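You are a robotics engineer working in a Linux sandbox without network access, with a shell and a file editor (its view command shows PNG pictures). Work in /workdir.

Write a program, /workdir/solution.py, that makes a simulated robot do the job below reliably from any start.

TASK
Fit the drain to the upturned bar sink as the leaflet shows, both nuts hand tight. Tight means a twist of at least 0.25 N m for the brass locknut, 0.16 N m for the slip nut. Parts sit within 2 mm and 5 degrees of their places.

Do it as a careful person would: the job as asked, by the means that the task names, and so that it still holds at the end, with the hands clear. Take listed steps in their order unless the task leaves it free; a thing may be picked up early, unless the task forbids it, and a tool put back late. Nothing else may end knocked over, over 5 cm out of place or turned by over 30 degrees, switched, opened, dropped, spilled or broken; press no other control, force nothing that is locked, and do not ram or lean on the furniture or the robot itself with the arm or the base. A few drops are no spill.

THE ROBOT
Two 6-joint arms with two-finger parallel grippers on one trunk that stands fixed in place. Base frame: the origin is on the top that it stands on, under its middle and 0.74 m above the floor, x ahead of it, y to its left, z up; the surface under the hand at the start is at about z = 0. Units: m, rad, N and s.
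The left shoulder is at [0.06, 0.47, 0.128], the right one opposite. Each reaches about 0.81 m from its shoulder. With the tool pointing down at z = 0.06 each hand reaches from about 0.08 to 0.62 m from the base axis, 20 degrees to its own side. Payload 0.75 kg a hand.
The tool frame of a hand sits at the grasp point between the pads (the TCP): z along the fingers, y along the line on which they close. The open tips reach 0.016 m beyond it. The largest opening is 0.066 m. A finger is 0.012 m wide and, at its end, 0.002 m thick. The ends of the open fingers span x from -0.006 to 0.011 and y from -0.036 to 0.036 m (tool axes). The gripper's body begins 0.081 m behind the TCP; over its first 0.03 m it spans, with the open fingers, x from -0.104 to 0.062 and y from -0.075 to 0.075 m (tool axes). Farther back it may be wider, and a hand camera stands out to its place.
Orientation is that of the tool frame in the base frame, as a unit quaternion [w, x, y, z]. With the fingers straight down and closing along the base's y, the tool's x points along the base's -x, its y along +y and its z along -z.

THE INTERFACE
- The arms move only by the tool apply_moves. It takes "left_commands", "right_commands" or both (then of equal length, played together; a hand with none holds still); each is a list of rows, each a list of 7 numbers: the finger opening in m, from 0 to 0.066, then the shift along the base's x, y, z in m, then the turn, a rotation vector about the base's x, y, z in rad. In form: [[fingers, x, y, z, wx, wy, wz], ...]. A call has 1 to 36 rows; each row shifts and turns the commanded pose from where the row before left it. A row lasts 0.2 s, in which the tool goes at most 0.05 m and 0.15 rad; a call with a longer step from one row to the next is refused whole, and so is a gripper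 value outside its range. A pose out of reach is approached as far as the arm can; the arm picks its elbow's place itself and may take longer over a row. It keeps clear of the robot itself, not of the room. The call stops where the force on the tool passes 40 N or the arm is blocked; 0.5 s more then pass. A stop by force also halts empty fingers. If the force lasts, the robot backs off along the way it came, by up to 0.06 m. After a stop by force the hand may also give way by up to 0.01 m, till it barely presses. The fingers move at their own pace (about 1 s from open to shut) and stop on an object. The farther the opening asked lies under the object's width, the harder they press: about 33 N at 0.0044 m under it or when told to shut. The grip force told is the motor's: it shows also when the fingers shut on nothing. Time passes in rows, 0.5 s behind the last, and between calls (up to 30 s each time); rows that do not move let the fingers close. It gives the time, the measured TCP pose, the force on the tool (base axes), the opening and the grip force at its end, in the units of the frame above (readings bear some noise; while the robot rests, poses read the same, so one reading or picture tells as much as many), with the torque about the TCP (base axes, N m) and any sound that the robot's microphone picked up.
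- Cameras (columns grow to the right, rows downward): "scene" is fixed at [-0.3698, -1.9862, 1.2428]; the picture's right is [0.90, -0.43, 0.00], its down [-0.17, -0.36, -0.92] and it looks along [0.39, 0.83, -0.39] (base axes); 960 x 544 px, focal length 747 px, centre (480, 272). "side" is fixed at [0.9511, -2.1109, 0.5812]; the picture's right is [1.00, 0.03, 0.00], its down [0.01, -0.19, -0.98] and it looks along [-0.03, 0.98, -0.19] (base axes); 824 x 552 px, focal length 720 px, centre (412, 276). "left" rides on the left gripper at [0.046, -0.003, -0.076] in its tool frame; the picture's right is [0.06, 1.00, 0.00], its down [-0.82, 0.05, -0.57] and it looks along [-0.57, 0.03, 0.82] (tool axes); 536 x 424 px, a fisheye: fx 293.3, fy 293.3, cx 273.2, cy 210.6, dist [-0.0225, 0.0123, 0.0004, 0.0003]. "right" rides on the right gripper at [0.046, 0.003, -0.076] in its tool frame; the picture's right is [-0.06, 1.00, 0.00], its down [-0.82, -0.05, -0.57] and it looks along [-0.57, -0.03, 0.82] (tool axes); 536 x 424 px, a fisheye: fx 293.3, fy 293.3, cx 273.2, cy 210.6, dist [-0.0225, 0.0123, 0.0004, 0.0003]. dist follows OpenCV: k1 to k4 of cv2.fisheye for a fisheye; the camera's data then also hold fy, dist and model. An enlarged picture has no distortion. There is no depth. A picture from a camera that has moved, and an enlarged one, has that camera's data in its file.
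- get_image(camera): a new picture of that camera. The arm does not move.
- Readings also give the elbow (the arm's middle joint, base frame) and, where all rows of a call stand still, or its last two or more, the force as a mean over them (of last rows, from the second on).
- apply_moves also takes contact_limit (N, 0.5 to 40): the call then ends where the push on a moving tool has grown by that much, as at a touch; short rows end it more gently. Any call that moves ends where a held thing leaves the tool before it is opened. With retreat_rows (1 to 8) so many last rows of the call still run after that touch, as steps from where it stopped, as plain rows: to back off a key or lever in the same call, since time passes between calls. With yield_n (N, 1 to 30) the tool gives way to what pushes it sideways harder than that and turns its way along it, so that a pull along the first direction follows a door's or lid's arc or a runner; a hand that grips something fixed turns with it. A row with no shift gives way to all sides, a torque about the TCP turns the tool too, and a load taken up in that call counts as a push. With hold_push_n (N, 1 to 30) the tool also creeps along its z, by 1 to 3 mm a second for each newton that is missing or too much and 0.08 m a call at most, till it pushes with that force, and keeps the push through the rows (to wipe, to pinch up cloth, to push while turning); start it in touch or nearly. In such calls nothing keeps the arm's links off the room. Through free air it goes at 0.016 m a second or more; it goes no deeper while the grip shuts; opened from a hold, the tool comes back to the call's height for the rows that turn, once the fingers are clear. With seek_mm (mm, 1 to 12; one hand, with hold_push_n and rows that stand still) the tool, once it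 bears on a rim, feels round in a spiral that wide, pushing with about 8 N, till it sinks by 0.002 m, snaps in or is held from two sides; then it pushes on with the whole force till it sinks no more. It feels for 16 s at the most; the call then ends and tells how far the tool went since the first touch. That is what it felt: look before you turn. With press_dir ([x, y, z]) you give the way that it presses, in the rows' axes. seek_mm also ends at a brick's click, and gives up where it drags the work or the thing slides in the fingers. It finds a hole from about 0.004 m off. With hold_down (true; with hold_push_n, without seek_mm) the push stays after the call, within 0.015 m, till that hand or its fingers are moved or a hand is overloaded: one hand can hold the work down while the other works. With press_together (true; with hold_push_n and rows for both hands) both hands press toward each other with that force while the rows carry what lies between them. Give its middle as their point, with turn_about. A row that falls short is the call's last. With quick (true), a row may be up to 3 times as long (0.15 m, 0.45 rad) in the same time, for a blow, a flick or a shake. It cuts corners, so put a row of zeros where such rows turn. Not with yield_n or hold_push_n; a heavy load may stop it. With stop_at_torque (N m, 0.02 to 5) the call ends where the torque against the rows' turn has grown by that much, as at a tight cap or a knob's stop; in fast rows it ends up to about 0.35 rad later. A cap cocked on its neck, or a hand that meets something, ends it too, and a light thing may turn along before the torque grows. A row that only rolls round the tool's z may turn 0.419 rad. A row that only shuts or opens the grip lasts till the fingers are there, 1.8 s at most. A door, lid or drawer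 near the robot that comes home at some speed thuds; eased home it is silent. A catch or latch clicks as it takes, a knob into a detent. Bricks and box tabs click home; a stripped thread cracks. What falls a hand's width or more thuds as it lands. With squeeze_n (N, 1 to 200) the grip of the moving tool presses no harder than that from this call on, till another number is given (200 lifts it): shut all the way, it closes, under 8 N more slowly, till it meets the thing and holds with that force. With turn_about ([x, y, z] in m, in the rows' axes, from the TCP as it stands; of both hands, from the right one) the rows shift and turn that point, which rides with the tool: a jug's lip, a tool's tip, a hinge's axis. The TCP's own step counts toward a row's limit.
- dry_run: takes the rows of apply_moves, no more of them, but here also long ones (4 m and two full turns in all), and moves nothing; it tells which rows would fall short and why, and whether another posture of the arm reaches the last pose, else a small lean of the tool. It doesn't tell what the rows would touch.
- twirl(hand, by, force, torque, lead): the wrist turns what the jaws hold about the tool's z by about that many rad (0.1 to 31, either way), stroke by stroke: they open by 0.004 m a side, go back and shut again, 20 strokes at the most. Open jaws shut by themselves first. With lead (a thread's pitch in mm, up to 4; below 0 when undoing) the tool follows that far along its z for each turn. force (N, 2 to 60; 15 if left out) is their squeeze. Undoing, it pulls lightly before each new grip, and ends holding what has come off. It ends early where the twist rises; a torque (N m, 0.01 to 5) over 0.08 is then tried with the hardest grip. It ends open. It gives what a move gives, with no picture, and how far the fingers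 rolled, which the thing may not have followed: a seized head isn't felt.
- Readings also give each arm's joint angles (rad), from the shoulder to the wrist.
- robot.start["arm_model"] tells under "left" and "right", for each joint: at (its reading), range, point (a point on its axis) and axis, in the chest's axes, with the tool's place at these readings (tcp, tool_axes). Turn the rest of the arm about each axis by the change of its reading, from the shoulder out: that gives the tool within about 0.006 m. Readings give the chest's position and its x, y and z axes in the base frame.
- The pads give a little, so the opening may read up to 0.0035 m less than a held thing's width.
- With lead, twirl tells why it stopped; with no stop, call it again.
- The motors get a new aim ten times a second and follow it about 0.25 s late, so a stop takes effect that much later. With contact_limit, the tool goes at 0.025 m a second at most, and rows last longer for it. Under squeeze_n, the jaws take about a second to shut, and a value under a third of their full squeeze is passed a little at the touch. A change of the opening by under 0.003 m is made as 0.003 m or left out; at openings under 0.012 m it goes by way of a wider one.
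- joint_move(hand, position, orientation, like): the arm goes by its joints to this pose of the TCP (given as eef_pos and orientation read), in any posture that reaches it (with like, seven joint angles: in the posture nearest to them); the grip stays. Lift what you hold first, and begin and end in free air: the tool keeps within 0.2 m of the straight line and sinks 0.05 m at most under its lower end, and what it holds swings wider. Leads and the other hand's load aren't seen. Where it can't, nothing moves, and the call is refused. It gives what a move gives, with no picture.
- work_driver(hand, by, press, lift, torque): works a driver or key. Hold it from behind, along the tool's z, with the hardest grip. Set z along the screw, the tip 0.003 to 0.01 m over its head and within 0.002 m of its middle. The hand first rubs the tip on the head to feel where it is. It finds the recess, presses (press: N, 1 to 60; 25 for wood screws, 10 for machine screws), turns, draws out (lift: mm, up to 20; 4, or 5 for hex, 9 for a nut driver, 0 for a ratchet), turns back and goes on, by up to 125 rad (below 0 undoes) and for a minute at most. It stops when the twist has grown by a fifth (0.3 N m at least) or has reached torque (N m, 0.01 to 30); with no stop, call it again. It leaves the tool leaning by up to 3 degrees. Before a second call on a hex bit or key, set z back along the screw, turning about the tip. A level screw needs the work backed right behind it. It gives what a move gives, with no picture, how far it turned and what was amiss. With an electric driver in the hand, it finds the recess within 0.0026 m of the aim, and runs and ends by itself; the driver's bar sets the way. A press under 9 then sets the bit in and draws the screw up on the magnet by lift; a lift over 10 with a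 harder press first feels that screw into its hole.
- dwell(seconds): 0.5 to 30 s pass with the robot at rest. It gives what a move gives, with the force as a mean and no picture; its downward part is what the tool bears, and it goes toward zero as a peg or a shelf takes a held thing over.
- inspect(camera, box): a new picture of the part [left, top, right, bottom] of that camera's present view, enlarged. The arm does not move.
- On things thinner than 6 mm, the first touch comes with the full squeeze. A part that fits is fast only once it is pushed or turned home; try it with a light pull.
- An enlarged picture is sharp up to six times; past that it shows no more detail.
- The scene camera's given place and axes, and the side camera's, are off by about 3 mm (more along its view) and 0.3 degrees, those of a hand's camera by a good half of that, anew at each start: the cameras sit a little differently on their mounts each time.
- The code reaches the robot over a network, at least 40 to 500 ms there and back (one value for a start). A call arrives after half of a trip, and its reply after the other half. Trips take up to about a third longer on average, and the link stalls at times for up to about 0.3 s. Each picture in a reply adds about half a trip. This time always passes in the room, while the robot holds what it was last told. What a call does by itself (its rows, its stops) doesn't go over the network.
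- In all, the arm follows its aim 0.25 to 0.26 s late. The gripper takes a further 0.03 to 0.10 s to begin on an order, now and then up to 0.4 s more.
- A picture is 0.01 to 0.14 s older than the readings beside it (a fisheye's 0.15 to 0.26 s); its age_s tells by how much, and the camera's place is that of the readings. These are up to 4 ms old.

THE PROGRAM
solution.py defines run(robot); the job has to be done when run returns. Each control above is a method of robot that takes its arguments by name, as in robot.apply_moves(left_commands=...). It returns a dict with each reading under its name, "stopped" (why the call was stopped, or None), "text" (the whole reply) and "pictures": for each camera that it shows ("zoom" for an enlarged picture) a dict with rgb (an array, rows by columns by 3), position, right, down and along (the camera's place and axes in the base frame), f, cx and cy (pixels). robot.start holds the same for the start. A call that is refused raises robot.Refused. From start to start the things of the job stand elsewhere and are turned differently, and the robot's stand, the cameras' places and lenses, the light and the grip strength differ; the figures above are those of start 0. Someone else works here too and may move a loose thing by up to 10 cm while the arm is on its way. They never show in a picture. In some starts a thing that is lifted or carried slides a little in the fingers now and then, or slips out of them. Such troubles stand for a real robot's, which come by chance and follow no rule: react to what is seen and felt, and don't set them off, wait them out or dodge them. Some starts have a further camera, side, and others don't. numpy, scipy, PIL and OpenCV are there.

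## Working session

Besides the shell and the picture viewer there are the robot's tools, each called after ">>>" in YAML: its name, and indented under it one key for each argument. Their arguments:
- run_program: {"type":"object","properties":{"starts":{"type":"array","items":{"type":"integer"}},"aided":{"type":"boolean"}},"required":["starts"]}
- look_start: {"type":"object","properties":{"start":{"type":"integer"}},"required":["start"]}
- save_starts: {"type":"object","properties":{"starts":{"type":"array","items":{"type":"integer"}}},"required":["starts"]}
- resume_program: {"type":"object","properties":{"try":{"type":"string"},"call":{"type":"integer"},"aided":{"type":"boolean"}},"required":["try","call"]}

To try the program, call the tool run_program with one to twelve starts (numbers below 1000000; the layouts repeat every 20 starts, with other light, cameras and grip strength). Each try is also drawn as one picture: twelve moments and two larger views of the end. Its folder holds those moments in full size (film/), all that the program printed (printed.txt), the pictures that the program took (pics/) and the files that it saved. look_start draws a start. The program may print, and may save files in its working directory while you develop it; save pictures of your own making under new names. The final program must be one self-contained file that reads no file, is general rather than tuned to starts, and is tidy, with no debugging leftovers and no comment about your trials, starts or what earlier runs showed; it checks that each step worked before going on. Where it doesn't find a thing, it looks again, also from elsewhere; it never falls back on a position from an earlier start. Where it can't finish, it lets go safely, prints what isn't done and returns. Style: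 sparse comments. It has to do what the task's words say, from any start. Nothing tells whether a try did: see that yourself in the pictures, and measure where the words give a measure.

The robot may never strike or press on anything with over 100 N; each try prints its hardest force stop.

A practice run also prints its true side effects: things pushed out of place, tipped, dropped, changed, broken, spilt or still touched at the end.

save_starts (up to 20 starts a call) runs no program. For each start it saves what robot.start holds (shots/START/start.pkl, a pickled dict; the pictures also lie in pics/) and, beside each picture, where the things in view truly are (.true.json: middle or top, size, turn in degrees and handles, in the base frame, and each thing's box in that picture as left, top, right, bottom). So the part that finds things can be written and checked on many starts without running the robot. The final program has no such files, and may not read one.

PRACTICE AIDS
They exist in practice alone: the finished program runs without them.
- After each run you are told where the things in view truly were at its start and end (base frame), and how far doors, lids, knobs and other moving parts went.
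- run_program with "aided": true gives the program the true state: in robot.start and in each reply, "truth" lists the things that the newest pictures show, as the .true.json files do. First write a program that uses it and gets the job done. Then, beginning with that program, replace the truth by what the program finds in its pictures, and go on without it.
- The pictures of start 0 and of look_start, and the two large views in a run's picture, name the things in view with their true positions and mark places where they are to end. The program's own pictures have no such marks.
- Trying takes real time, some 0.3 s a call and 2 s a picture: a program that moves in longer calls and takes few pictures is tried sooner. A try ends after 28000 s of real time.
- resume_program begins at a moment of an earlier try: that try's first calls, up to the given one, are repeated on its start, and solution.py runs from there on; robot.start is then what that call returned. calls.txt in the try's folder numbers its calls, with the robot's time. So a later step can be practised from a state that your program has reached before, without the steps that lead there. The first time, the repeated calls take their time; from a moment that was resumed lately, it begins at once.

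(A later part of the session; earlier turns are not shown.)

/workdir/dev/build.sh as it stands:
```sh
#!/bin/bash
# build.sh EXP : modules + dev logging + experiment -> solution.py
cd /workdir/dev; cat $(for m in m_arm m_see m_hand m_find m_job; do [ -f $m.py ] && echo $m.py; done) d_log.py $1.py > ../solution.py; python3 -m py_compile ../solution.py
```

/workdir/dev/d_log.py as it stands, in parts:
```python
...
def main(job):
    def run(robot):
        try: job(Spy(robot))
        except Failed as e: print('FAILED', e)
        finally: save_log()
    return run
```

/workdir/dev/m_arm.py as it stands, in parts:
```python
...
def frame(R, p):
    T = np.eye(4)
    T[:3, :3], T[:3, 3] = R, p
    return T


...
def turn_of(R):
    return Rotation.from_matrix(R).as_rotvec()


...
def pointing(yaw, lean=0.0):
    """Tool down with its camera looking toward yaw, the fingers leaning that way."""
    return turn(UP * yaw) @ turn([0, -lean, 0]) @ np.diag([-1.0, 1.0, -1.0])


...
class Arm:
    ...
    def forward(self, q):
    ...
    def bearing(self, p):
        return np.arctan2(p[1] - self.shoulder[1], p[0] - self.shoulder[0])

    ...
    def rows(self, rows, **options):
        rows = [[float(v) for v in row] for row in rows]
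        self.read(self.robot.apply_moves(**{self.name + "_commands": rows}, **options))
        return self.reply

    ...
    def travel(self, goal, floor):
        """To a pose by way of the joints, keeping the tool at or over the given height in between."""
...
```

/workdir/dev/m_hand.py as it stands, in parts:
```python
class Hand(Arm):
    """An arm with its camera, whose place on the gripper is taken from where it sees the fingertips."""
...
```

>>> run_program:
  starts: [1]
  aided: true

```text
start 1: the program ran to its end; ended at 204 s after 176 calls; force stops 1, the hardest at 40 N; side effects: drain leaflet is still touched; picture: runs/018_start1/film.png
truly, at the start (base frame, m): drain gasket middle [0.107, -0.115, 0.023], turned -91.0 degrees; friction washer middle [0.105, -0.211, 0.022], turned -91.0 degrees; flanged tailpiece middle [0.279, -0.166, 0.058], turned -91.0 degrees; brass locknut middle [0.289, -0.098, 0.019], turned 178.0 degrees; slip nut middle [0.181, -0.236, 0.022], turned -80.0 degrees; sink drain leaflet middle [0.469, -0.214, 0.133], turned -91.0 degrees; screen panel middle [0.71, 0.32, 0.149], turned -90.0 degrees; rough butcher block middle [0.77, -0.41, 0.155], turned -90.0 degrees
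truly, at the end (base frame, m): drain gasket middle [0.107, -0.115, 0.023], turned -91.0 degrees; friction washer middle [0.105, -0.211, 0.022], turned -91.0 degrees; flanged tailpiece middle [0.279, -0.166, 0.058], turned -91.0 degrees; brass locknut middle [0.289, -0.098, 0.019], turned 178.0 degrees; slip nut middle [0.181, -0.236, 0.022], turned -80.0 degrees; sink drain leaflet middle [0.512, -0.207, 0.151], turned -79.0 degrees; rough butcher block middle [0.77, -0.41, 0.155], turned -90.0 degrees; rail with tacked veneer middle [0.73, -0.1, 0.163], turned -90.0 degrees; screen panel middle [0.71, 0.32, 0.149], turned -90.0 degrees; upturned bar sink middle [0.202, 0.09, 0.076], turned -90.0 degrees; fifth screw in the subfloor patch middle [0.95, -0.23, 0.188], slid to -0.0 (shut 0.0, open 0.016); edge banding iron middle [0.818, 0.14, 0.196], turned 0.0 degrees; third screw in the subfloor patch middle [0.95, -0.16, 0.188], slid to -0.0 (shut 0.0, open 0.016); first screw in the subfloor patch middle [0.95, -0.09, 0.188], slid to -0.0 (shut 0.0, open 0.016); subfloor patch middle [0.99, -0.16, 0.158], turned -90.0 degrees
truly, parts that move: fifth screw in the subfloor patch slides from 0 (shut) to 16 (open) mm: -0 at the start, -0 to -0 on the way, -0 at the end; third screw in the subfloor patch slides from 0 (shut) to 16 (open) mm: -0 at the start, -0 to -0 on the way, -0 at the end; first screw in the subfloor patch slides from 0 (shut) to 16 (open) mm: -0 at the start, -0 to -0 on the way, -0 at the end
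right 1 10.0
    1 -64 -1 -0 -1 1 13 -0 1 7 9 1 2 -1 -1 1 -5 -8 -5 -3 -1 -1 1 -1 2 13 2 2
    2 73 1 6 13 0 -2 11 0 5 -1 -4 -11 0 -2 -12 1 -1 -6 3 3 4 2 9 2 1 7 4
    4 31 3 -6 -13 5 3 -11 -0 -5 6 9 8 -5 3 9 -5 3 5 -9 -2 -1 -1 -8 -2 4 -7 -2
right 2 5.0
    1 1 0 -0 0 1 -0 -0 2 4 1 6 2 0 4 -0 -0 -3 -0 -0 -6 -1
    2 -0 11 5 -0 5 12 3 -1 -7 -1 -10 -5 -1 -14 9 1 11 1 1 11 1
    4 0 -2 -2 1 -0 -1 -1 7 6 0 -7 8 0 3 -11 1 -6 -1 -0 -7 0
right 4 4.0
    1 -0 0 -1 -0 0 0 -0 0 -0 -2 0 -0
    2 1 -3 2 0 0 -1 0 0 1 2 -1 1
    4 1 15 1 0 1 1 0 -0 -1 -1 5 -0
right 0 4.0
    0 -0 0 1 1 4 0 0 0 -2 -2 -0 0 2 2 -0
right 3 4.0
    3 -0 3 1 1 4 1 0 -10 -0 -0 6 1
left 1 10.0
    1 0 -1 0 8 8 10 12 12 5 1 -0 -0 -0 -10 -12 -9 -7 -14 -1 0 -0 5 12 9 12 9 10
    2 9 1 2 0 0 -1 1 -0 2 0 2 -0 -0 -1 -0 0 -0 -1 1 -1 0 0 -0 -1 -0 -0 0
    4 -9 -2 -2 0 1 -0 -2 1 -1 1 -1 0 0 0 2 -1 2 2 -1 1 -2 0 -0 0 -1 -0 -1
left 2 5.0
    1 1 -0 1 0 0 -0 1 -1 1 -0 1 1 -0 1 -0 -0 0 -0 -0 1 -0
    2 5 6 6 6 2 8 3 1 -3 -1 -6 -5 -5 -5 -2 1 3 2 9 5 3
    4 -0 -1 1 -1 -0 -1 1 2 1 -0 0 0 -0 -0 -3 -3 0 3 -0 -2 0
left 4 4.0
    1 1 -1 0 -0 1 0 0 0 -0 -0 0 0
    2 2 2 0 2 1 0 -0 -0 0 1 -1 0
    4 -0 11 -0 0 -0 0 -4 -0 -1 -0 9 0
left 0 4.0
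    0 2 4 3 5 3 0 -2 -8 -2 -4 0 4 3 3 5
left 3 4.0
    3 4 1 4 6 0 -0 -8 -1 -0 1 4 5
```

```bash
cd /workdir/dev && cat > e9.py <<'EOF'

def raw(A, dq, n=1):
    before = A.forward(A.aim)[0]; A.aim = A.aim + dq; after = A.forward(A.aim)[0]
    r = np.r_[after[:3, 3] - before[:3, 3], turn_of(after[:3, :3] @ before[:3, :3].T)] / n
    A.rows([[A.opening, *r]] * n)
def job(robot):
    for name, p, lean in (('left', [0.25, 0.1, 0.22], 0), ('right', [0.2, 0.09, 0.21], 0.4)):
        A = Hand(robot, name); p = np.array(p)
        A.travel(frame(pointing(A.bearing(p), lean), p), 0.27)
        for roll in (0, 0.06):
          for j, step, n in ((4, 0.003, 6), (2, 0.003, 8), (3, 0.003, 5)):
            out = []
            for i, d in enumerate([1] * n + [-1] * n + [1] * n):
                q = A.q.copy(); raw(A, np.eye(6)[j] * step * d + np.eye(6)[5] * roll * (-1) ** i, 2); out.append((A.q - q) * 1e3)
            out = np.array(out)
            print(name, j, 'roll', roll, 'others', out.std(0))
            print('   ', ' '.join(f'{v:.0f}' for v in out[:, j]))
        p = np.array([0.25, 0.44 * np.sign(A.shoulder[1]), 0.28]); A.travel(frame(pointing(0), p), 0.28)
run = main(job)
EOF
./build.sh e9
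```

```text
(no output)
```

>>> run_program:
  starts: [2]
  aided: true

```text
start 2: the program ran to its end; ended at 244 s after 232 calls; force stops 0; side effects: none; picture: runs/019_start2/film.png
truly, at the start (base frame, m): drain gasket middle [0.117, -0.133, 0.023], turned -87.0 degrees; friction washer middle [0.123, -0.228, 0.022], turned -87.0 degrees; flanged tailpiece middle [0.292, -0.17, 0.058], turned -87.0 degrees; brass locknut middle [0.322, -0.098, 0.019], turned -96.0 degrees; slip nut middle [0.265, -0.25, 0.022], turned 81.0 degrees; sink drain leaflet middle [0.472, -0.2, 0.133], turned -90.0 degrees; drain parts board middle [0.203, -0.176, 0.01], turned -87.0 degrees; screen panel middle [0.71, 0.32, 0.149], turned -90.0 degrees
truly, at the end (base frame, m): drain gasket middle [0.117, -0.133, 0.023], turned -87.0 degrees; friction washer middle [0.123, -0.228, 0.022], turned -87.0 degrees; flanged tailpiece middle [0.292, -0.17, 0.058], turned -87.0 degrees; brass locknut middle [0.322, -0.098, 0.019], turned -96.0 degrees; slip nut middle [0.265, -0.25, 0.022], turned 81.0 degrees; sink drain leaflet middle [0.472, -0.2, 0.133], turned -90.0 degrees; drain parts board middle [0.203, -0.176, 0.01], turned -87.0 degrees; upturned bar sink middle [0.202, 0.09, 0.076], turned -90.0 degrees
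left 4 roll 0 others [0.3 0.4 1.5 0.3 3.4 1.2]
    -5 -1 1 6 2 0 1 2 -2 0 -8 -0 -2 -0 0 8 1 0
left 2 roll 0 others [0.4 0.4 3.4 0.7 1.7 0.3]
    -0 2 1 6 2 3 0 8 -0 0 -1 -1 -9 -0 -1 -2 -0 -1 -0 1 1 5 0 8
left 3 roll 0 others [0.4 0.3 0.5 4.9 0.3 0.6]
    -1 8 0 -0 8 -0 -8 -0 -0 -7 -0 8 -0 0 8
left 4 roll 0.06 others [ 0.5  0.2  0.4  0.8  3.2 50.6]
    2 2 0 4 3 4 -1 0 -2 -0 -3 -8 -0 1 0 8 4 2
left 2 roll 0.06 others [ 0.4  0.3  3.2  1.2  1.  52.3]
    -0 1 7 0 3 2 4 0 0 1 0 -0 -1 -10 -0 -1 -0 -0 -0 0 6 0 4 4
left 3 roll 0.06 others [ 0.5  0.4  0.6  3.1  1.  51.7]
    -0 6 -0 5 -0 1 -1 -4 -3 -2 -1 5 0 6 -1
right 4 roll 0 others [0.5 1.  2.8 2.5 3.7 1.6]
    -5 -3 -3 8 0 -0 1 4 -10 -1 0 -1 0 0 -0 2 0 5
right 2 roll 0 others [0.4 0.4 4.7 0.8 2.9 0.7]
    0 1 10 2 -0 7 3 7 1 -3 -9 -1 -5 -7 -2 -0 -1 0 0 10 3 7 1 3
right 3 roll 0 others [0.2 0.3 1.3 3.7 1.7 2. ]
    -0 0 6 0 1 0 -1 0 -5 -1 -1 -0 13 0 0
right 4 roll 0.06 others [ 0.3  0.3  0.8  2.1  3.5 52.4]
    -0 3 6 2 0 5 1 -5 -1 -6 -0 1 1 -0 6 2 -2 8
right 2 roll 0.06 others [ 0.3  0.3  2.1  1.9  2.5 51.8]
    3 7 0 0 0 2 4 -0 0 -4 0 -1 -2 1 -1 -1 -0 0 -0 1 -1 1 4 1
right 3 roll 0.06 others [ 0.3  0.2  2.1  3.1  2.3 50.8]
    0 2 4 3 3 -3 -5 2 -6 -1 4 1 4 2 1
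```

```bash
cd /workdir; ls; ls dev; wc -l dev/*.py
```

```text
__pycache__
dev
mont.py
pics
runs
shots
solution.py
start0
a1.py
a2.py
a3.py
a4.py
a5.py
a6.py
base0.py
build.sh
c1.py
c2.py
cal.py
cam0.py
d_log.py
data.py
e1.py
e2.py
e3.py
e4.py
e5.py
e6.py
e7.py
e8.py
e9.py
lib.py
m_arm.py
m_hand.py
m_see.py
sc.py
sf.py
t1.py
t2.py
t3.py
x_job.py
   15 dev/a1.py
   81 dev/a2.py
   26 dev/a3.py
   32 dev/a4.py
   15 dev/a5.py
   23 dev/a6.py
   69 dev/base0.py
   19 dev/c1.py
   20 dev/c2.py
   33 dev/cal.py
   28 dev/cam0.py
   51 dev/d_log.py
   13 dev/data.py
   34 dev/e1.py
   38 dev/e2.py
   18 dev/e3.py
   61 dev/e4.py
   78 dev/e5.py
   87 dev/e6.py
  115 dev/e7.py
  118 dev/e8.py
   19 dev/e9.py
   39 dev/lib.py
  231 dev/m_arm.py
   31 dev/m_hand.py
  250 dev/m_see.py
    8 dev/sc.py
   11 dev/sf.py
   10 dev/t1.py
   13 dev/t2.py
    6 dev/t3.py
   97 dev/x_job.py
 1689 total
```

```bash
cd /workdir/dev; cat m_arm.py
```

```text
import cv2
import numpy as np
from scipy.spatial.transform import Rotation

UP = np.array([0.0, 0.0, 1.0])
OPEN = 0.066


def frame(R, p):
    T = np.eye(4)
    T[:3, :3], T[:3, 3] = R, p
    return T


def turn(v):
    return Rotation.from_rotvec(v).as_matrix()


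def turn_of(R):
    return Rotation.from_matrix(R).as_rotvec()


def apply(T, P):
    return np.asarray(P) @ T[:3, :3].T + T[:3, 3]


def inverse(T):
    return frame(T[:3, :3].T, -T[:3, :3].T @ T[:3, 3])


def shifted(T, d):
    return frame(T[:3, :3], T[:3, 3] + d)


def unit(v):
    return v / (np.linalg.norm(v, axis=-1, keepdims=True) + 1e-12)


def angle(a, b):
    return np.arctan2(np.linalg.norm(np.cross(a, b)), a @ b)


def swing(a, b):
    """The shortest turn that takes direction a to direction b."""
    return turn(unit(np.cross(a, b)) * angle(a, b))


def pointing(yaw, lean=0.0):
    """Tool down with its camera looking toward yaw, the fingers leaning that way."""
    return turn(UP * yaw) @ turn([0, -lean, 0]) @ np.diag([-1.0, 1.0, -1.0])


class Failed(Exception):
    pass


class Arm:
    """One arm, driven in joint space so that each joint's friction lag can be cancelled."""

    JOINTS = [0, 1, 3, 4, 5, 6]
    SLACK = np.array([0.004, 0.033, 0.009, 0.003, 0.003, 0.003])

    def __init__(self, robot, name):
        self.robot, self.name = robot, name
        start = robot.start
        model = start["arm_model"][name]
        chest = frame(np.array(start["chest axes"]).T, start["chest position"])
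        self.zero = np.array(model["at"])[self.JOINTS]
        self.limits = np.array(model["range"])[self.JOINTS]
        self.axes = unit(np.array(model["axis"])[self.JOINTS]) @ chest[:3, :3].T
        self.points = apply(chest, np.array(model["point"])[self.JOINTS])
        self.home = chest @ frame(turn(turn_of(np.array(model["tool_axes"]).T)), model["tcp"])
        self.shoulder = self.points[1]
        self.opening = OPEN
        self.read(start)
        self.anchor()

    def read(self, reply):
        w, x, y, z = reply[self.name + "_orientation"]
        pose = frame(Rotation.from_quat([x, y, z, w]).as_matrix(), reply[self.name + "_eef_pos"])
        q = np.array(reply[self.name + "_joint angles"])[self.JOINTS]
        F, J = self.forward(q)
        weight = np.array([8.0, 8, 8, 1, 1, 1])
        e = weight * np.r_[pose[:3, 3] - F[:3, 3], turn_of(pose[:3, :3] @ F[:3, :3].T)]
        J = J * weight[:, None]
        self.q = q + np.linalg.solve(J.T @ J + np.eye(6), J.T @ e)
        self.pose = self.forward(self.q)[0]
        self.width = reply[self.name + "_gripper_width"]
        self.grip = reply[self.name + "_finger_force"]
        self.force = np.array(reply[self.name + "_force"])
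        self.reply = reply

    def anchor(self):
        self.aim = self.q.copy()
        self.slack = self.SLACK / 2

    def forward(self, q):
        T, axes, points = np.eye(4), [], []
        for R, axis, point in zip(turn(self.axes * (q - self.zero)[:, None]), self.axes, self.points):
            axes.append(T[:3, :3] @ axis)
            points.append(apply(T, point))
            T = T @ frame(R, point - R @ point)
        T = T @ self.home
        axes = np.array(axes)
        return T, np.vstack([np.cross(axes, T[:3, 3] - points).T, axes.T])

    def solve(self, T, q):
        q = np.array(q, float)
        for _ in range(25):
            F, J = self.forward(q)
            e = np.r_[T[:3, 3] - F[:3, 3], turn_of(T[:3, :3] @ F[:3, :3].T)]
            if np.abs(e).max() < 1e-5:
                return q, True
            step = np.linalg.solve(J.T @ J + 1e-6 * np.eye(6), J.T @ e)
            q += step * min(1.0, 0.5 / np.abs(step).max())
        return q, False

    def posture(self, T):
        """Joint angles for a pose, elbow up and wrist unflipped; None where it is out of easy reach."""
        wrist = T[:3, 3] - 0.2 * T[:3, 2] - self.shoulder
        if not 0.2 < np.linalg.norm(wrist) < 0.592:
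            return None
        bearing = np.arctan2(wrist[1], wrist[0])
        q = np.array([bearing * np.sign(self.axes[0, 2]), 0.2, 1.4, 0.0, 1.4, 0.0])
        F, J = self.forward(q)
        x = F[:3, :3].T @ swing(T[:3, 2], F[:3, 2]) @ T[:3, 0]
        q[5] = np.arctan2(x[1], x[0]) * np.sign(J[3:, 5] @ F[:3, 2])
        q, ok = self.solve(T, q)
        q[5] = (q[5] + np.pi) % (2 * np.pi) - np.pi
        inside = (q > self.limits[:, 0] + 0.1).all() and (q < self.limits[:, 1] - 0.1).all()
        return q if ok and inside and q[4] > 0.2 and abs(q[3]) < 1.6 else None

    def bearing(self, p):
        return np.arctan2(p[1] - self.shoulder[1], p[0] - self.shoulder[0])

    def follow(self, path, **options):
        """Runs through joint angles, one set a row. Returns why it was stopped, if it was."""
        path = list(path)
        while path:
            q, aim, slack, rows = self.q, self.aim, self.slack, []
            before = self.forward(aim)[0]
            anchor_q = q
            while path and len(rows) < 30:
                goal = path.pop(0)
                moved = goal - anchor_q
                new = np.where(moved > 0.0012, self.SLACK, np.where(moved < -0.0012, 0.0, slack))
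                anchor_q = np.where(np.abs(moved) > 0.0012, goal, anchor_q)
                aim, slack, q = aim + goal - q + new - slack, new, goal
                after = self.forward(aim)[0]
                shift, spin = after[:3, 3] - before[:3, 3], turn_of(after[:3, :3] @ before[:3, :3].T)
                parts = int(max(np.linalg.norm(shift) / 0.049, np.linalg.norm(spin) / 0.149)) + 1
                rows += [[self.opening, *(shift / parts), *(spin / parts)]] * parts
                before = after
            start = self.q
            reply = self.rows(rows, **options)
            if reply["stopped"] or "out of reach" in reply["text"]:
                self.anchor()
                return reply["stopped"] or "out of reach"
            moved = self.q - start
            wound = np.clip(self.slack + aim - self.aim - moved, 0.0, self.SLACK)
            self.slack = np.where(np.abs(moved) > 0.003, slack, wound)
            self.aim = aim
        return None

    def rows(self, rows, **options):
        rows = [[float(v) for v in row] for row in rows]
        self.read(self.robot.apply_moves(**{self.name + "_commands": rows}, **options))
        return self.reply

    def line(self, *goals, step=0.02, **options):
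        path, T, q = [], self.pose, self.q
        for goal in goals:
            shift, spin = goal[:3, 3] - T[:3, 3], turn_of(goal[:3, :3] @ T[:3, :3].T)
            count = int(max(np.linalg.norm(shift) / step, np.linalg.norm(spin) / 0.1)) + 1
            for t in np.arange(1, count + 1) / count:
                q, ok = self.solve(frame(turn(spin * t) @ T[:3, :3], T[:3, 3] + shift * t), q)
                if not ok:
                    raise Failed(f"the {self.name} arm cannot reach there")
                path.append(q)
            T = goal
        return self.follow(path, **options)

    def travel(self, goal, floor):
        """To a pose by way of the joints, keeping the tool at or over the given height in between."""
        end = self.posture(goal)
        if end is None:
            raise Failed(f"the {self.name} arm cannot reach there")
        marks = [self.q]
        for T, q in ((self.pose, self.q), (goal, end)):
            marks.append(self.raised(T, q, floor))
        marks.append(end)
        path = []
        for k, (a, b) in enumerate(zip(marks, marks[1:])):
            A, B = self.forward(a)[0], self.forward(b)[0]
            count = int(max(np.linalg.norm(B[:3, 3] - A[:3, 3]) / 0.025, np.abs(b - a).max() / 0.11) + 0.99)
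            for t in np.arange(1, count + 1) / max(count, 1):
                q = a + (b - a) * t
                T = self.forward(q)[0]
                T[:3, 3] = A[:3, 3] + (B[:3, 3] - A[:3, 3]) * t
                straight, ok = self.solve(T, q)
                path.append(straight if ok else q)
        return self.follow(path)

    def raised(self, T, q, floor):
        for z in np.arange(floor, T[2, 3], -0.01):
            higher = self.posture(shifted(T, UP * (z - T[2, 3])))
            if higher is not None:
                return self.solve(shifted(T, UP * (z - T[2, 3])), np.r_[higher[:5], q[5]])[0]
        return q

    def miss(self, goal):
        return np.linalg.norm(goal[:3, 3] - self.pose[:3, 3]) + 0.05 * np.linalg.norm(
            turn_of(goal[:3, :3] @ self.pose[:3, :3].T))

    def settle(self, goal, within=0.0012, tries=4):
        for _ in range(tries):
            if self.miss(goal) < within:
                break
            self.line(goal)

    def nudge(self, shift, point=(0, 0, 0), rows=2):
        """A small shift of a point that rides with the tool, by elbow and wrist alone: they stick least."""
        J = self.forward(self.q)[1]
        J = J[:3] + np.cross(J[3:].T, self.pose[:3, :3] @ point).T
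        step = np.zeros(6)
        step[2:5] = np.linalg.solve(J[:, 2:5], shift)
        self.follow([self.q + step * (k + 1) / rows for k in range(rows)] + [self.q + step])

    def fingers(self, opening, **options):
        self.opening = opening
        self.rows([[opening, 0, 0, 0, 0, 0, 0]], **options)
```

```bash
cd /workdir/dev; cat m_see.py m_hand.py d_log.py build.sh
```

```text
class View:
    """A hand camera's picture, placed in that arm's own reading of the base frame."""

    def __init__(self, picture, mount, offset, width):
        axes = np.array([picture["right"], picture["down"], picture["along"]]).T
        self.pose = frame(turn(turn_of(axes)), picture["position"])
        self.tool = self.pose @ inverse(mount)
        self.pose = shifted(self.pose, self.tool[:3, :3] @ offset)
        self.eye = self.pose[:3, 3]
        self.f, self.centre = picture["f"], np.array([picture["cx"], picture["cy"]])
        self.dist = picture["dist"] if picture.get("model") == "fisheye" else None
        self.rgb, self.width = picture["rgb"], width
        self.size = np.array(self.rgb.shape[1::-1])
        self.log = cv2.GaussianBlur(np.log(self.rgb.astype(np.float32) + 25), (0, 0), 0.7)

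    def project(self, P):
        X = (P - self.eye) @ self.pose[:3, :3]
        if self.dist is None:
            gain = 1 / np.maximum(X[..., 2], 1e-3)
        else:
            r = np.hypot(X[..., 0], X[..., 1]) + 1e-12
            t = np.arctan2(r, X[..., 2])
            gain = t * np.polyval([*self.dist[::-1], 1.0], t * t) / r
        return self.centre + self.f * X[..., :2] * gain[..., None]

    def sample(self, uv):
        grid = (uv - 0.5).astype(np.float32)
        return cv2.remap(self.log, grid, None, cv2.INTER_LINEAR, borderMode=cv2.BORDER_REPLICATE)

    def inside(self, uv):
        ok = ((uv > 3) & (uv < self.size - 3)).all(-1)
        return ok if self.dist is None else ok & (np.linalg.norm(uv - self.centre, axis=-1) < 305)

    def on_finger(self, P, margin=0.001):
        """Whether the line of sight through each point meets a finger, taken as a wedge."""
        eye = apply(inverse(self.tool), self.eye)
        ray = apply(inverse(self.tool), P) - eye
        hit = np.zeros(P.shape[:-1], bool)
        for side in (1, -1):
            enter, leave = np.zeros(hit.shape), np.full(hit.shape, 99.0)
            for *normal, limit in ((0, 0, 1, 0.016), (0, -side, 0, -self.width / 2),
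                                   (-1, 0, 0.166, 0.0049), (1, 0, 0.166, 0.011),
                                   (0, side, 0.55, 0.011 + self.width / 2)):
                rate, room = ray @ normal, limit + margin - eye @ normal
                t = room / np.where(np.abs(rate) < 1e-9, 1e-9, rate)
                enter = np.where(rate < 0, np.maximum(enter, t), enter)
                leave = np.where(rate < 0, leave, np.minimum(leave, t))
            hit |= enter < leave
        return hit


def circle(count):
    a = (np.arange(count) + 0.5) * 2 * np.pi / count
    return np.c_[np.cos(a), np.sin(a), 0 * a]


class Lathe:
    """A turned shape, in mm: tubes (inner r, outer r, foot z, top z), and the rims and walls that show as edges.

    tone weighs the log colour channels so that the shape stands out from what lies round it.
    """

    def __init__(self, tubes, rims, walls, tone):
        self.tubes = np.array(tubes, float) / 1000
        self.rims = np.array(rims, float) / 1000
        self.walls = np.array(walls, float).reshape(-1, 3) / 1000
        self.tone = np.array(tone, float)
        self.radius = self.tubes[:, 1].max()
        self.foot, self.top = self.tubes[:, 2].min(), self.tubes[:, 3].max()

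    def hides(self, eye, P, beyond=1.0, grow=0.0):
        ray = (P - eye)[:, None]
        r0, r1, z0, z1 = (self.tubes + grow * np.array([-1, 1, -1, 1])).T
        rise = np.where(np.abs(ray[..., 2]) < 1e-9, 1e-9, ray[..., 2])
        a, b = (z0 - eye[2]) / rise, (z1 - eye[2]) / rise
        enter, leave = np.maximum(np.minimum(a, b), 0), np.minimum(np.maximum(a, b), beyond)
        flat = ray[..., :2]
        nearest = np.clip(-(flat @ eye[:2]) / ((flat * flat).sum(-1) + 1e-12), enter, leave)
        r = [np.linalg.norm(eye[:2] + flat * t[..., None], axis=-1) for t in (enter, leave, nearest)]
        return ((enter < leave) & (np.maximum(r[0], r[1]) > r0) & (r[2] < r1)).any(1)

    def lines(self, eye):
        ring = circle(64)
        P = [ring * r + UP * z for r, z in self.rims]
        tangent = [np.cross(UP, ring)] * len(P)
        for r, z0, z1 in self.walls:
            z = np.linspace(z0, z1, int((z1 - z0) / 0.003) + 3)[1:-1, None]
            for side in (1, -1):
                a = np.arctan2(eye[1], eye[0]) + side * np.arccos(min(1, r / (np.hypot(*eye[:2]) + 1e-9)))
                P.append(np.array([np.cos(a), np.sin(a), 0]) * r + UP * z)
                tangent.append(np.tile(UP, (len(z), 1)))
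        return np.concatenate(P), np.concatenate(tangent)

    def outline(self, eye):
        """Edge points, the way across each edge, and +1 or -1 where that way leaves or enters the shape."""
        P, tangent = self.lines(eye)
        across = unit(np.cross(tangent, P - eye))
        seen = ~self.hides(eye, P, grow=-0.00008)
        ahead, behind = (self.hides(eye, P + across * d, 9.0) for d in (0.0003, -0.0003))
        return P, across, behind * 1.0 - ahead, seen


class Flat:
    """Straight dark edges, each given by its two ends in mm and the way out of the dark."""

    tone = np.array([-0.33, -0.33, -0.33])

    def __init__(self, edges, spacing, thickness=0.0):
        self.thickness = thickness
        P, along, out = [], [], []
        for a, b, way in np.array(edges, float) / 1000:
            t = np.linspace(0, 1, int(np.linalg.norm(b - a) / spacing) + 3)[1:-1, None]
            P.append(a + (b - a) * t)
            along.append(np.tile(b - a, (len(t), 1)))
            out.append(np.tile(way, (len(t), 1)))
        self.P, self.along, self.out = np.concatenate(P), np.concatenate(along), np.concatenate(out)

    def outline(self, eye):
        P = self.P - UP * self.thickness * (((eye - self.P) * self.out).sum(1) > 0)[:, None]
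        across = unit(np.cross(self.along, P - eye))
        return P, across, np.sign((across * self.out).sum(1)), np.ones(len(P), bool)


def finger_edges(width):
    edges = []
    for y in (500 * width, -500 * width):
        edges += [((-1.5, y, 16), (7.6, y, 16), (0, 0, 1)), ((-2.4, y, 15), (-8.2, y, -20), (-1, 0, 0)),
                  ((8.4, y, 15), (15.8, y, -8), (1, 0, 0))]
    return Flat(edges, 0.0012)


def pad_edges():
    edges = []
    for s in (1, -1):
        edges += [((-52, s * y, -43), (52, s * y, -43), (0, s * out, 0)) for y, out in ((44.6, -1), (75.1, 1))]
        edges += [((54.3 * x, s * 46, -43), (54.3 * x, s * 74, -43), (x, 0, 0)) for x in (1, -1)]
    return Flat(edges, 0.003, 0.0008)


def ring(thickness, tone):
    return Lathe([(24.25, 30, -thickness, 0)], [(r, z) for r in (24.25, 30) for z in (0, -thickness)], [], tone)


PADS = pad_edges()
SHANK = Lathe([(15.1, 20.5, -44.5, 0), (15.1, 22.9, -44.5, -17.7)],
              [(15.1, 0), (20.5, 0), (22.9, -17.7), (22.9, -44.5)], [(22.9, -44, -19)], (0.8, 0, -0.8))
GASKET = ring(3.1, (-0.4, -0.4, -0.2))
WASHER = ring(1.5, (1, -1, 0))
LOCKNUT = Lathe([(24, 28.7, -11.8, 0), (24, 30, -11.8, -10.8)],
                [(24, 0), (28.7, 0), (24, -11.8), (30, -11.8)], [], (0.8, 0, -0.8))
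SLIP_NUT = Lathe([(21.3, 25.5, -18.3, 0), (16.44, 25.5, -2.8, 0)],
                 [(16.44, 0), (25.5, 0), (16.44, -2.8), (25.5, -18.3)], [], (-0.3, 0, 1))
TAILPIECE = Lathe([(14.95, 15.9, -98, 0), (15, 19, -98, -96), (13.5, 14.5, -106, -98)],
                  [(14.95, 0), (15.9, 0), (19, -96), (19, -98), (15.9, -96)], [(15.9, -95, -2)], (0, 0, 0))


def edge_profiles(view, shapes, T, others, reach, fingers):
    """For each visible edge point of the shapes at pose T, the evidence of an edge along the line across it."""
    eye = apply(inverse(T), view.eye)
    found = []
    for shape in shapes:
        P, across, sign, seen = shape.outline(eye)
        for solid in shapes:
            if solid is not shape and isinstance(solid, Lathe):
                seen = seen & ~solid.hides(eye, P, grow=0.0007)
        P, across = apply(T, P), across @ T[:3, :3].T
        for solid, place in others:
            seen = seen & ~solid.hides(apply(inverse(place), view.eye), apply(inverse(place), P), grow=0.0007)
        seen = seen & view.inside(view.project(P))
        if fingers:
            seen &= ~view.on_finger(P)
        found.append((P[seen], across[seen], sign[seen], np.tile(shape.tone, (seen.sum(), 1))))
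    P, across, sign, tone = (np.concatenate(column) for column in zip(*found))
    if len(P) < 20:
        return None
    uv = view.project(P)
    side = view.project(P + 1e-4 * np.cross(across, unit(P - view.eye))) - uv
    side = unit(side)
    normal = np.c_[side[:, 1], -side[:, 0]]
    normal *= np.sign(((view.project(P + 1e-4 * across) - uv) * normal).sum(1))[:, None]
    line = uv[:, None] + np.arange(-reach - 1, reach + 2)[:, None] * normal[:, None]
    colour = sum(view.sample(line + k * side[:, None]) for k in (-1.5, 0, 1.5)) / 3
    change = colour[:, 2:] - colour[:, :-2]
    strength = np.sqrt((change ** 2).mean(-1))
    agrees = -(change * tone[:, None]).sum(-1) * sign[:, None]
    strength *= np.where(agrees > 0, 1.0, np.where(agrees < 0, 0.35, 0.8))
    slope = np.stack([((view.project(P + 1e-5 * np.eye(3)[k]) - uv) * normal).sum(1) / 1e-5 for k in range(3)], 1)
    return strength, np.c_[slope, np.cross(P - T[:3, 3], slope)], (P, uv, normal)


def crests(strength):
    """Sub-pixel places of the local maxima along each line, and how much each counts, from 0 to 1."""
    a, b, c = strength[:, :-2], strength[:, 1:-1], strength[:, 2:]
    worth = np.where((b >= a) & (b > c), b * b / (b * b + 0.07 ** 2), 0.0)
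    place = np.arange(b.shape[1]) - b.shape[1] // 2 + 0.5 * (a - c) / np.minimum(a - 2 * b + c, -1e-9)
    return np.where(worth > 0, place, 99.0), worth


def fit(view, shapes, guess, spread, others=(), fingers=True, search=True):
    """The pose near a guess at which the shapes' edges best meet the picture's, and the share of them that do.

    spread holds how far off the guess may be: three shifts and three turns, in the base axes.
    """
    rng = np.random.default_rng(0)
    spread = np.array(spread, float) + 1e-9
    T, x = guess, np.zeros(6)

    def posed(x):
        return frame(turn(x[3:]) @ guess[:3, :3], guess[:3, 3] + x[:3])

    cover = np.diag(spread ** 2)
    for stage in range(5 if search else 0):
        seen = edge_profiles(view, shapes, T, others, 30, fingers)
        if seen is None:
            return T, 0.0
        strength, J = seen[:2]
        worth, start = crests(strength)[1].astype(np.float32), x
        for _ in range(2):
            tries = rng.multivariate_normal(np.zeros(6), cover, 700, method="eigh")
            tries[0] = 0
            offsets = (x - start + tries) @ J.T
            blur = float(np.clip(0.3 * offsets.std(0).mean(), 0.8, 4.0))
            table = np.zeros_like(worth)
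            for k in range(-int(2.5 * blur), int(2.5 * blur) + 1):
                table = np.maximum(table, np.roll(worth, k, 1) * np.exp(-0.5 * (k / blur) ** 2))
            table[:, [0, -1]] = 0
            index = np.clip(np.rint(offsets).astype(int) + table.shape[1] // 2, 0, table.shape[1] - 1)
            score = table[np.arange(len(J)), index].mean(1) - 0.003 * (((x + tries) / spread) ** 2).sum(1)
            best = tries[np.argsort(-score)[:25]]
            x = x + best[:8].mean(0)
            cover = 0.25 * cover + 0.9 * np.cov(best.T)
        T = posed(x)
    for tolerance in (2.0, 1.3, 0.9, 0.7):
        seen = edge_profiles(view, shapes, T, others, 6, fingers)
        if seen is None:
            return T, 0.0
        strength, J = seen[:2]
        place, worth = crests(strength)
        rows, step = np.arange(len(J)), np.zeros(6)
        for _ in range(4):
            weight = worth / (1 + ((place - (J @ step)[:, None]) / tolerance) ** 2) ** 2
            pick = weight.argmax(1)
            w = weight[rows, pick]
            H = J.T @ (J * w[:, None]) + np.diag(1 / spread ** 2)
            step = np.linalg.solve(H, J.T @ (w * place[rows, pick]) - x / spread ** 2)
        x = x + step
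        T = posed(x)
    return T, float((worth * (np.abs(place - (J @ step)[:, None]) < 1.0)).max(1).sum() / max(len(J), 60))


class Hand(Arm):
    """An arm with its camera, whose place on the gripper is taken from where it sees the fingertips."""

    def __init__(self, robot, name):
        super().__init__(robot, name)
        self.offset = np.zeros(3)
        picture = robot.start["pictures"][name]
        self.mount = inverse(self.pose) @ View(picture, np.eye(4), self.offset, self.width).pose
        self.wide = View(picture, self.mount, self.offset, self.width)

    def calibrate(self):
        view = self.look()
        T, support = fit(view, [finger_edges(self.width)], view.tool, [0.002] * 3 + [0] * 3, fingers=False)
        if support > 0.6:
            self.offset = self.offset + view.tool[:3, :3].T @ (view.tool[:3, 3] - T[:3, 3])
        return support > 0.6

    def look(self, at=None, radius=0.045):
        """A wide picture, or an enlarged one of the ball round a point."""
        if at is None:
            picture = self.robot.get_image(camera=self.name)["pictures"][self.name]
        else:
            wide = self.wide
            at = apply(wide.tool @ inverse(self.pose), at)
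            half = np.clip(wide.f * radius / np.linalg.norm(at - wide.eye), 45, 205)
            middle = np.clip(wide.project(at), half + 1, wide.size - half - 1)
            box = [int(v) for v in (*(middle - half), *(middle + half))]
            picture = self.robot.inspect(camera=self.name, box=box)["pictures"]["zoom"]
        return View(picture, self.mount, self.offset, self.width)


import pickle
np.set_printoptions(precision=1, suppress=True, linewidth=200)
LOG = []
TRUTH = {}
def save_log():
    pickle.dump(LOG, open('log.pkl', 'wb'))
def truth_of(reply):
    return {t['name'].split()[-1]: t for t in reply.get('truth', [])}
class Spy:
    def __init__(self, robot):
        self.robot, self.start, self.Refused = robot, robot.start, robot.Refused
        TRUTH.update(truth_of(robot.start))
        for h in ('left', 'right'):
            if h not in self.start['pictures']:
                r = robot.get_image(camera=h); self.start['pictures'][h] = r['pictures'][h]; TRUTH.update(truth_of(r))
        LOG.append(('start', self.start))
    def __getattr__(self, name):
        f = getattr(self.robot, name)
        def g(**k):
            r = f(**k)
            TRUTH.update(truth_of(r))
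            LOG.append(('call', name, k, {a: b for a, b in r.items() if a != 'pictures'}))
            return r
        return g
_fit = fit
def fit(view, shapes, guess, spread, others=(), fingers=True, search=True):
    T, s = _fit(view, shapes, guess, spread, others, fingers, search)
    names = lambda x: next((k for k, v in globals().items() if v is x and k.isupper()), None)
    LOG.append(('fit', [names(x) for x in shapes], guess, list(spread), [(names(x), P) for x, P in others], T, s, view.n))
    return T, s
_view = View.__init__
def _init(self, picture, mount, offset, width):
    _view(self, picture, mount, offset, width)
    self.n = len(LOG)
    LOG.append(('view', picture, mount, offset.copy(), width, dict(TRUTH)))
View.__init__ = _init
def deg(R): return np.degrees(turn_of(R))
def top_of(name):
    t = TRUTH[name]; c = np.array(t['centre']); c[2] += t['size'][2] / 2
    return frame(np.eye(3), c)
def tr(name):
    t = TRUTH[name]; return (t['centre'], t['foot_top_z'], t['tilt'])

def main(job):
    def run(robot):
        try: job(Spy(robot))
        except Failed as e: print('FAILED', e)
        finally: save_log()
    return run
#!/bin/bash
# build.sh EXP : modules + dev logging + experiment -> solution.py
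cd /workdir/dev; cat $(for m in m_arm m_see m_hand m_find m_job; do [ -f $m.py ] && echo $m.py; done) d_log.py $1.py > ../solution.py; python3 -m py_compile ../solution.py
```

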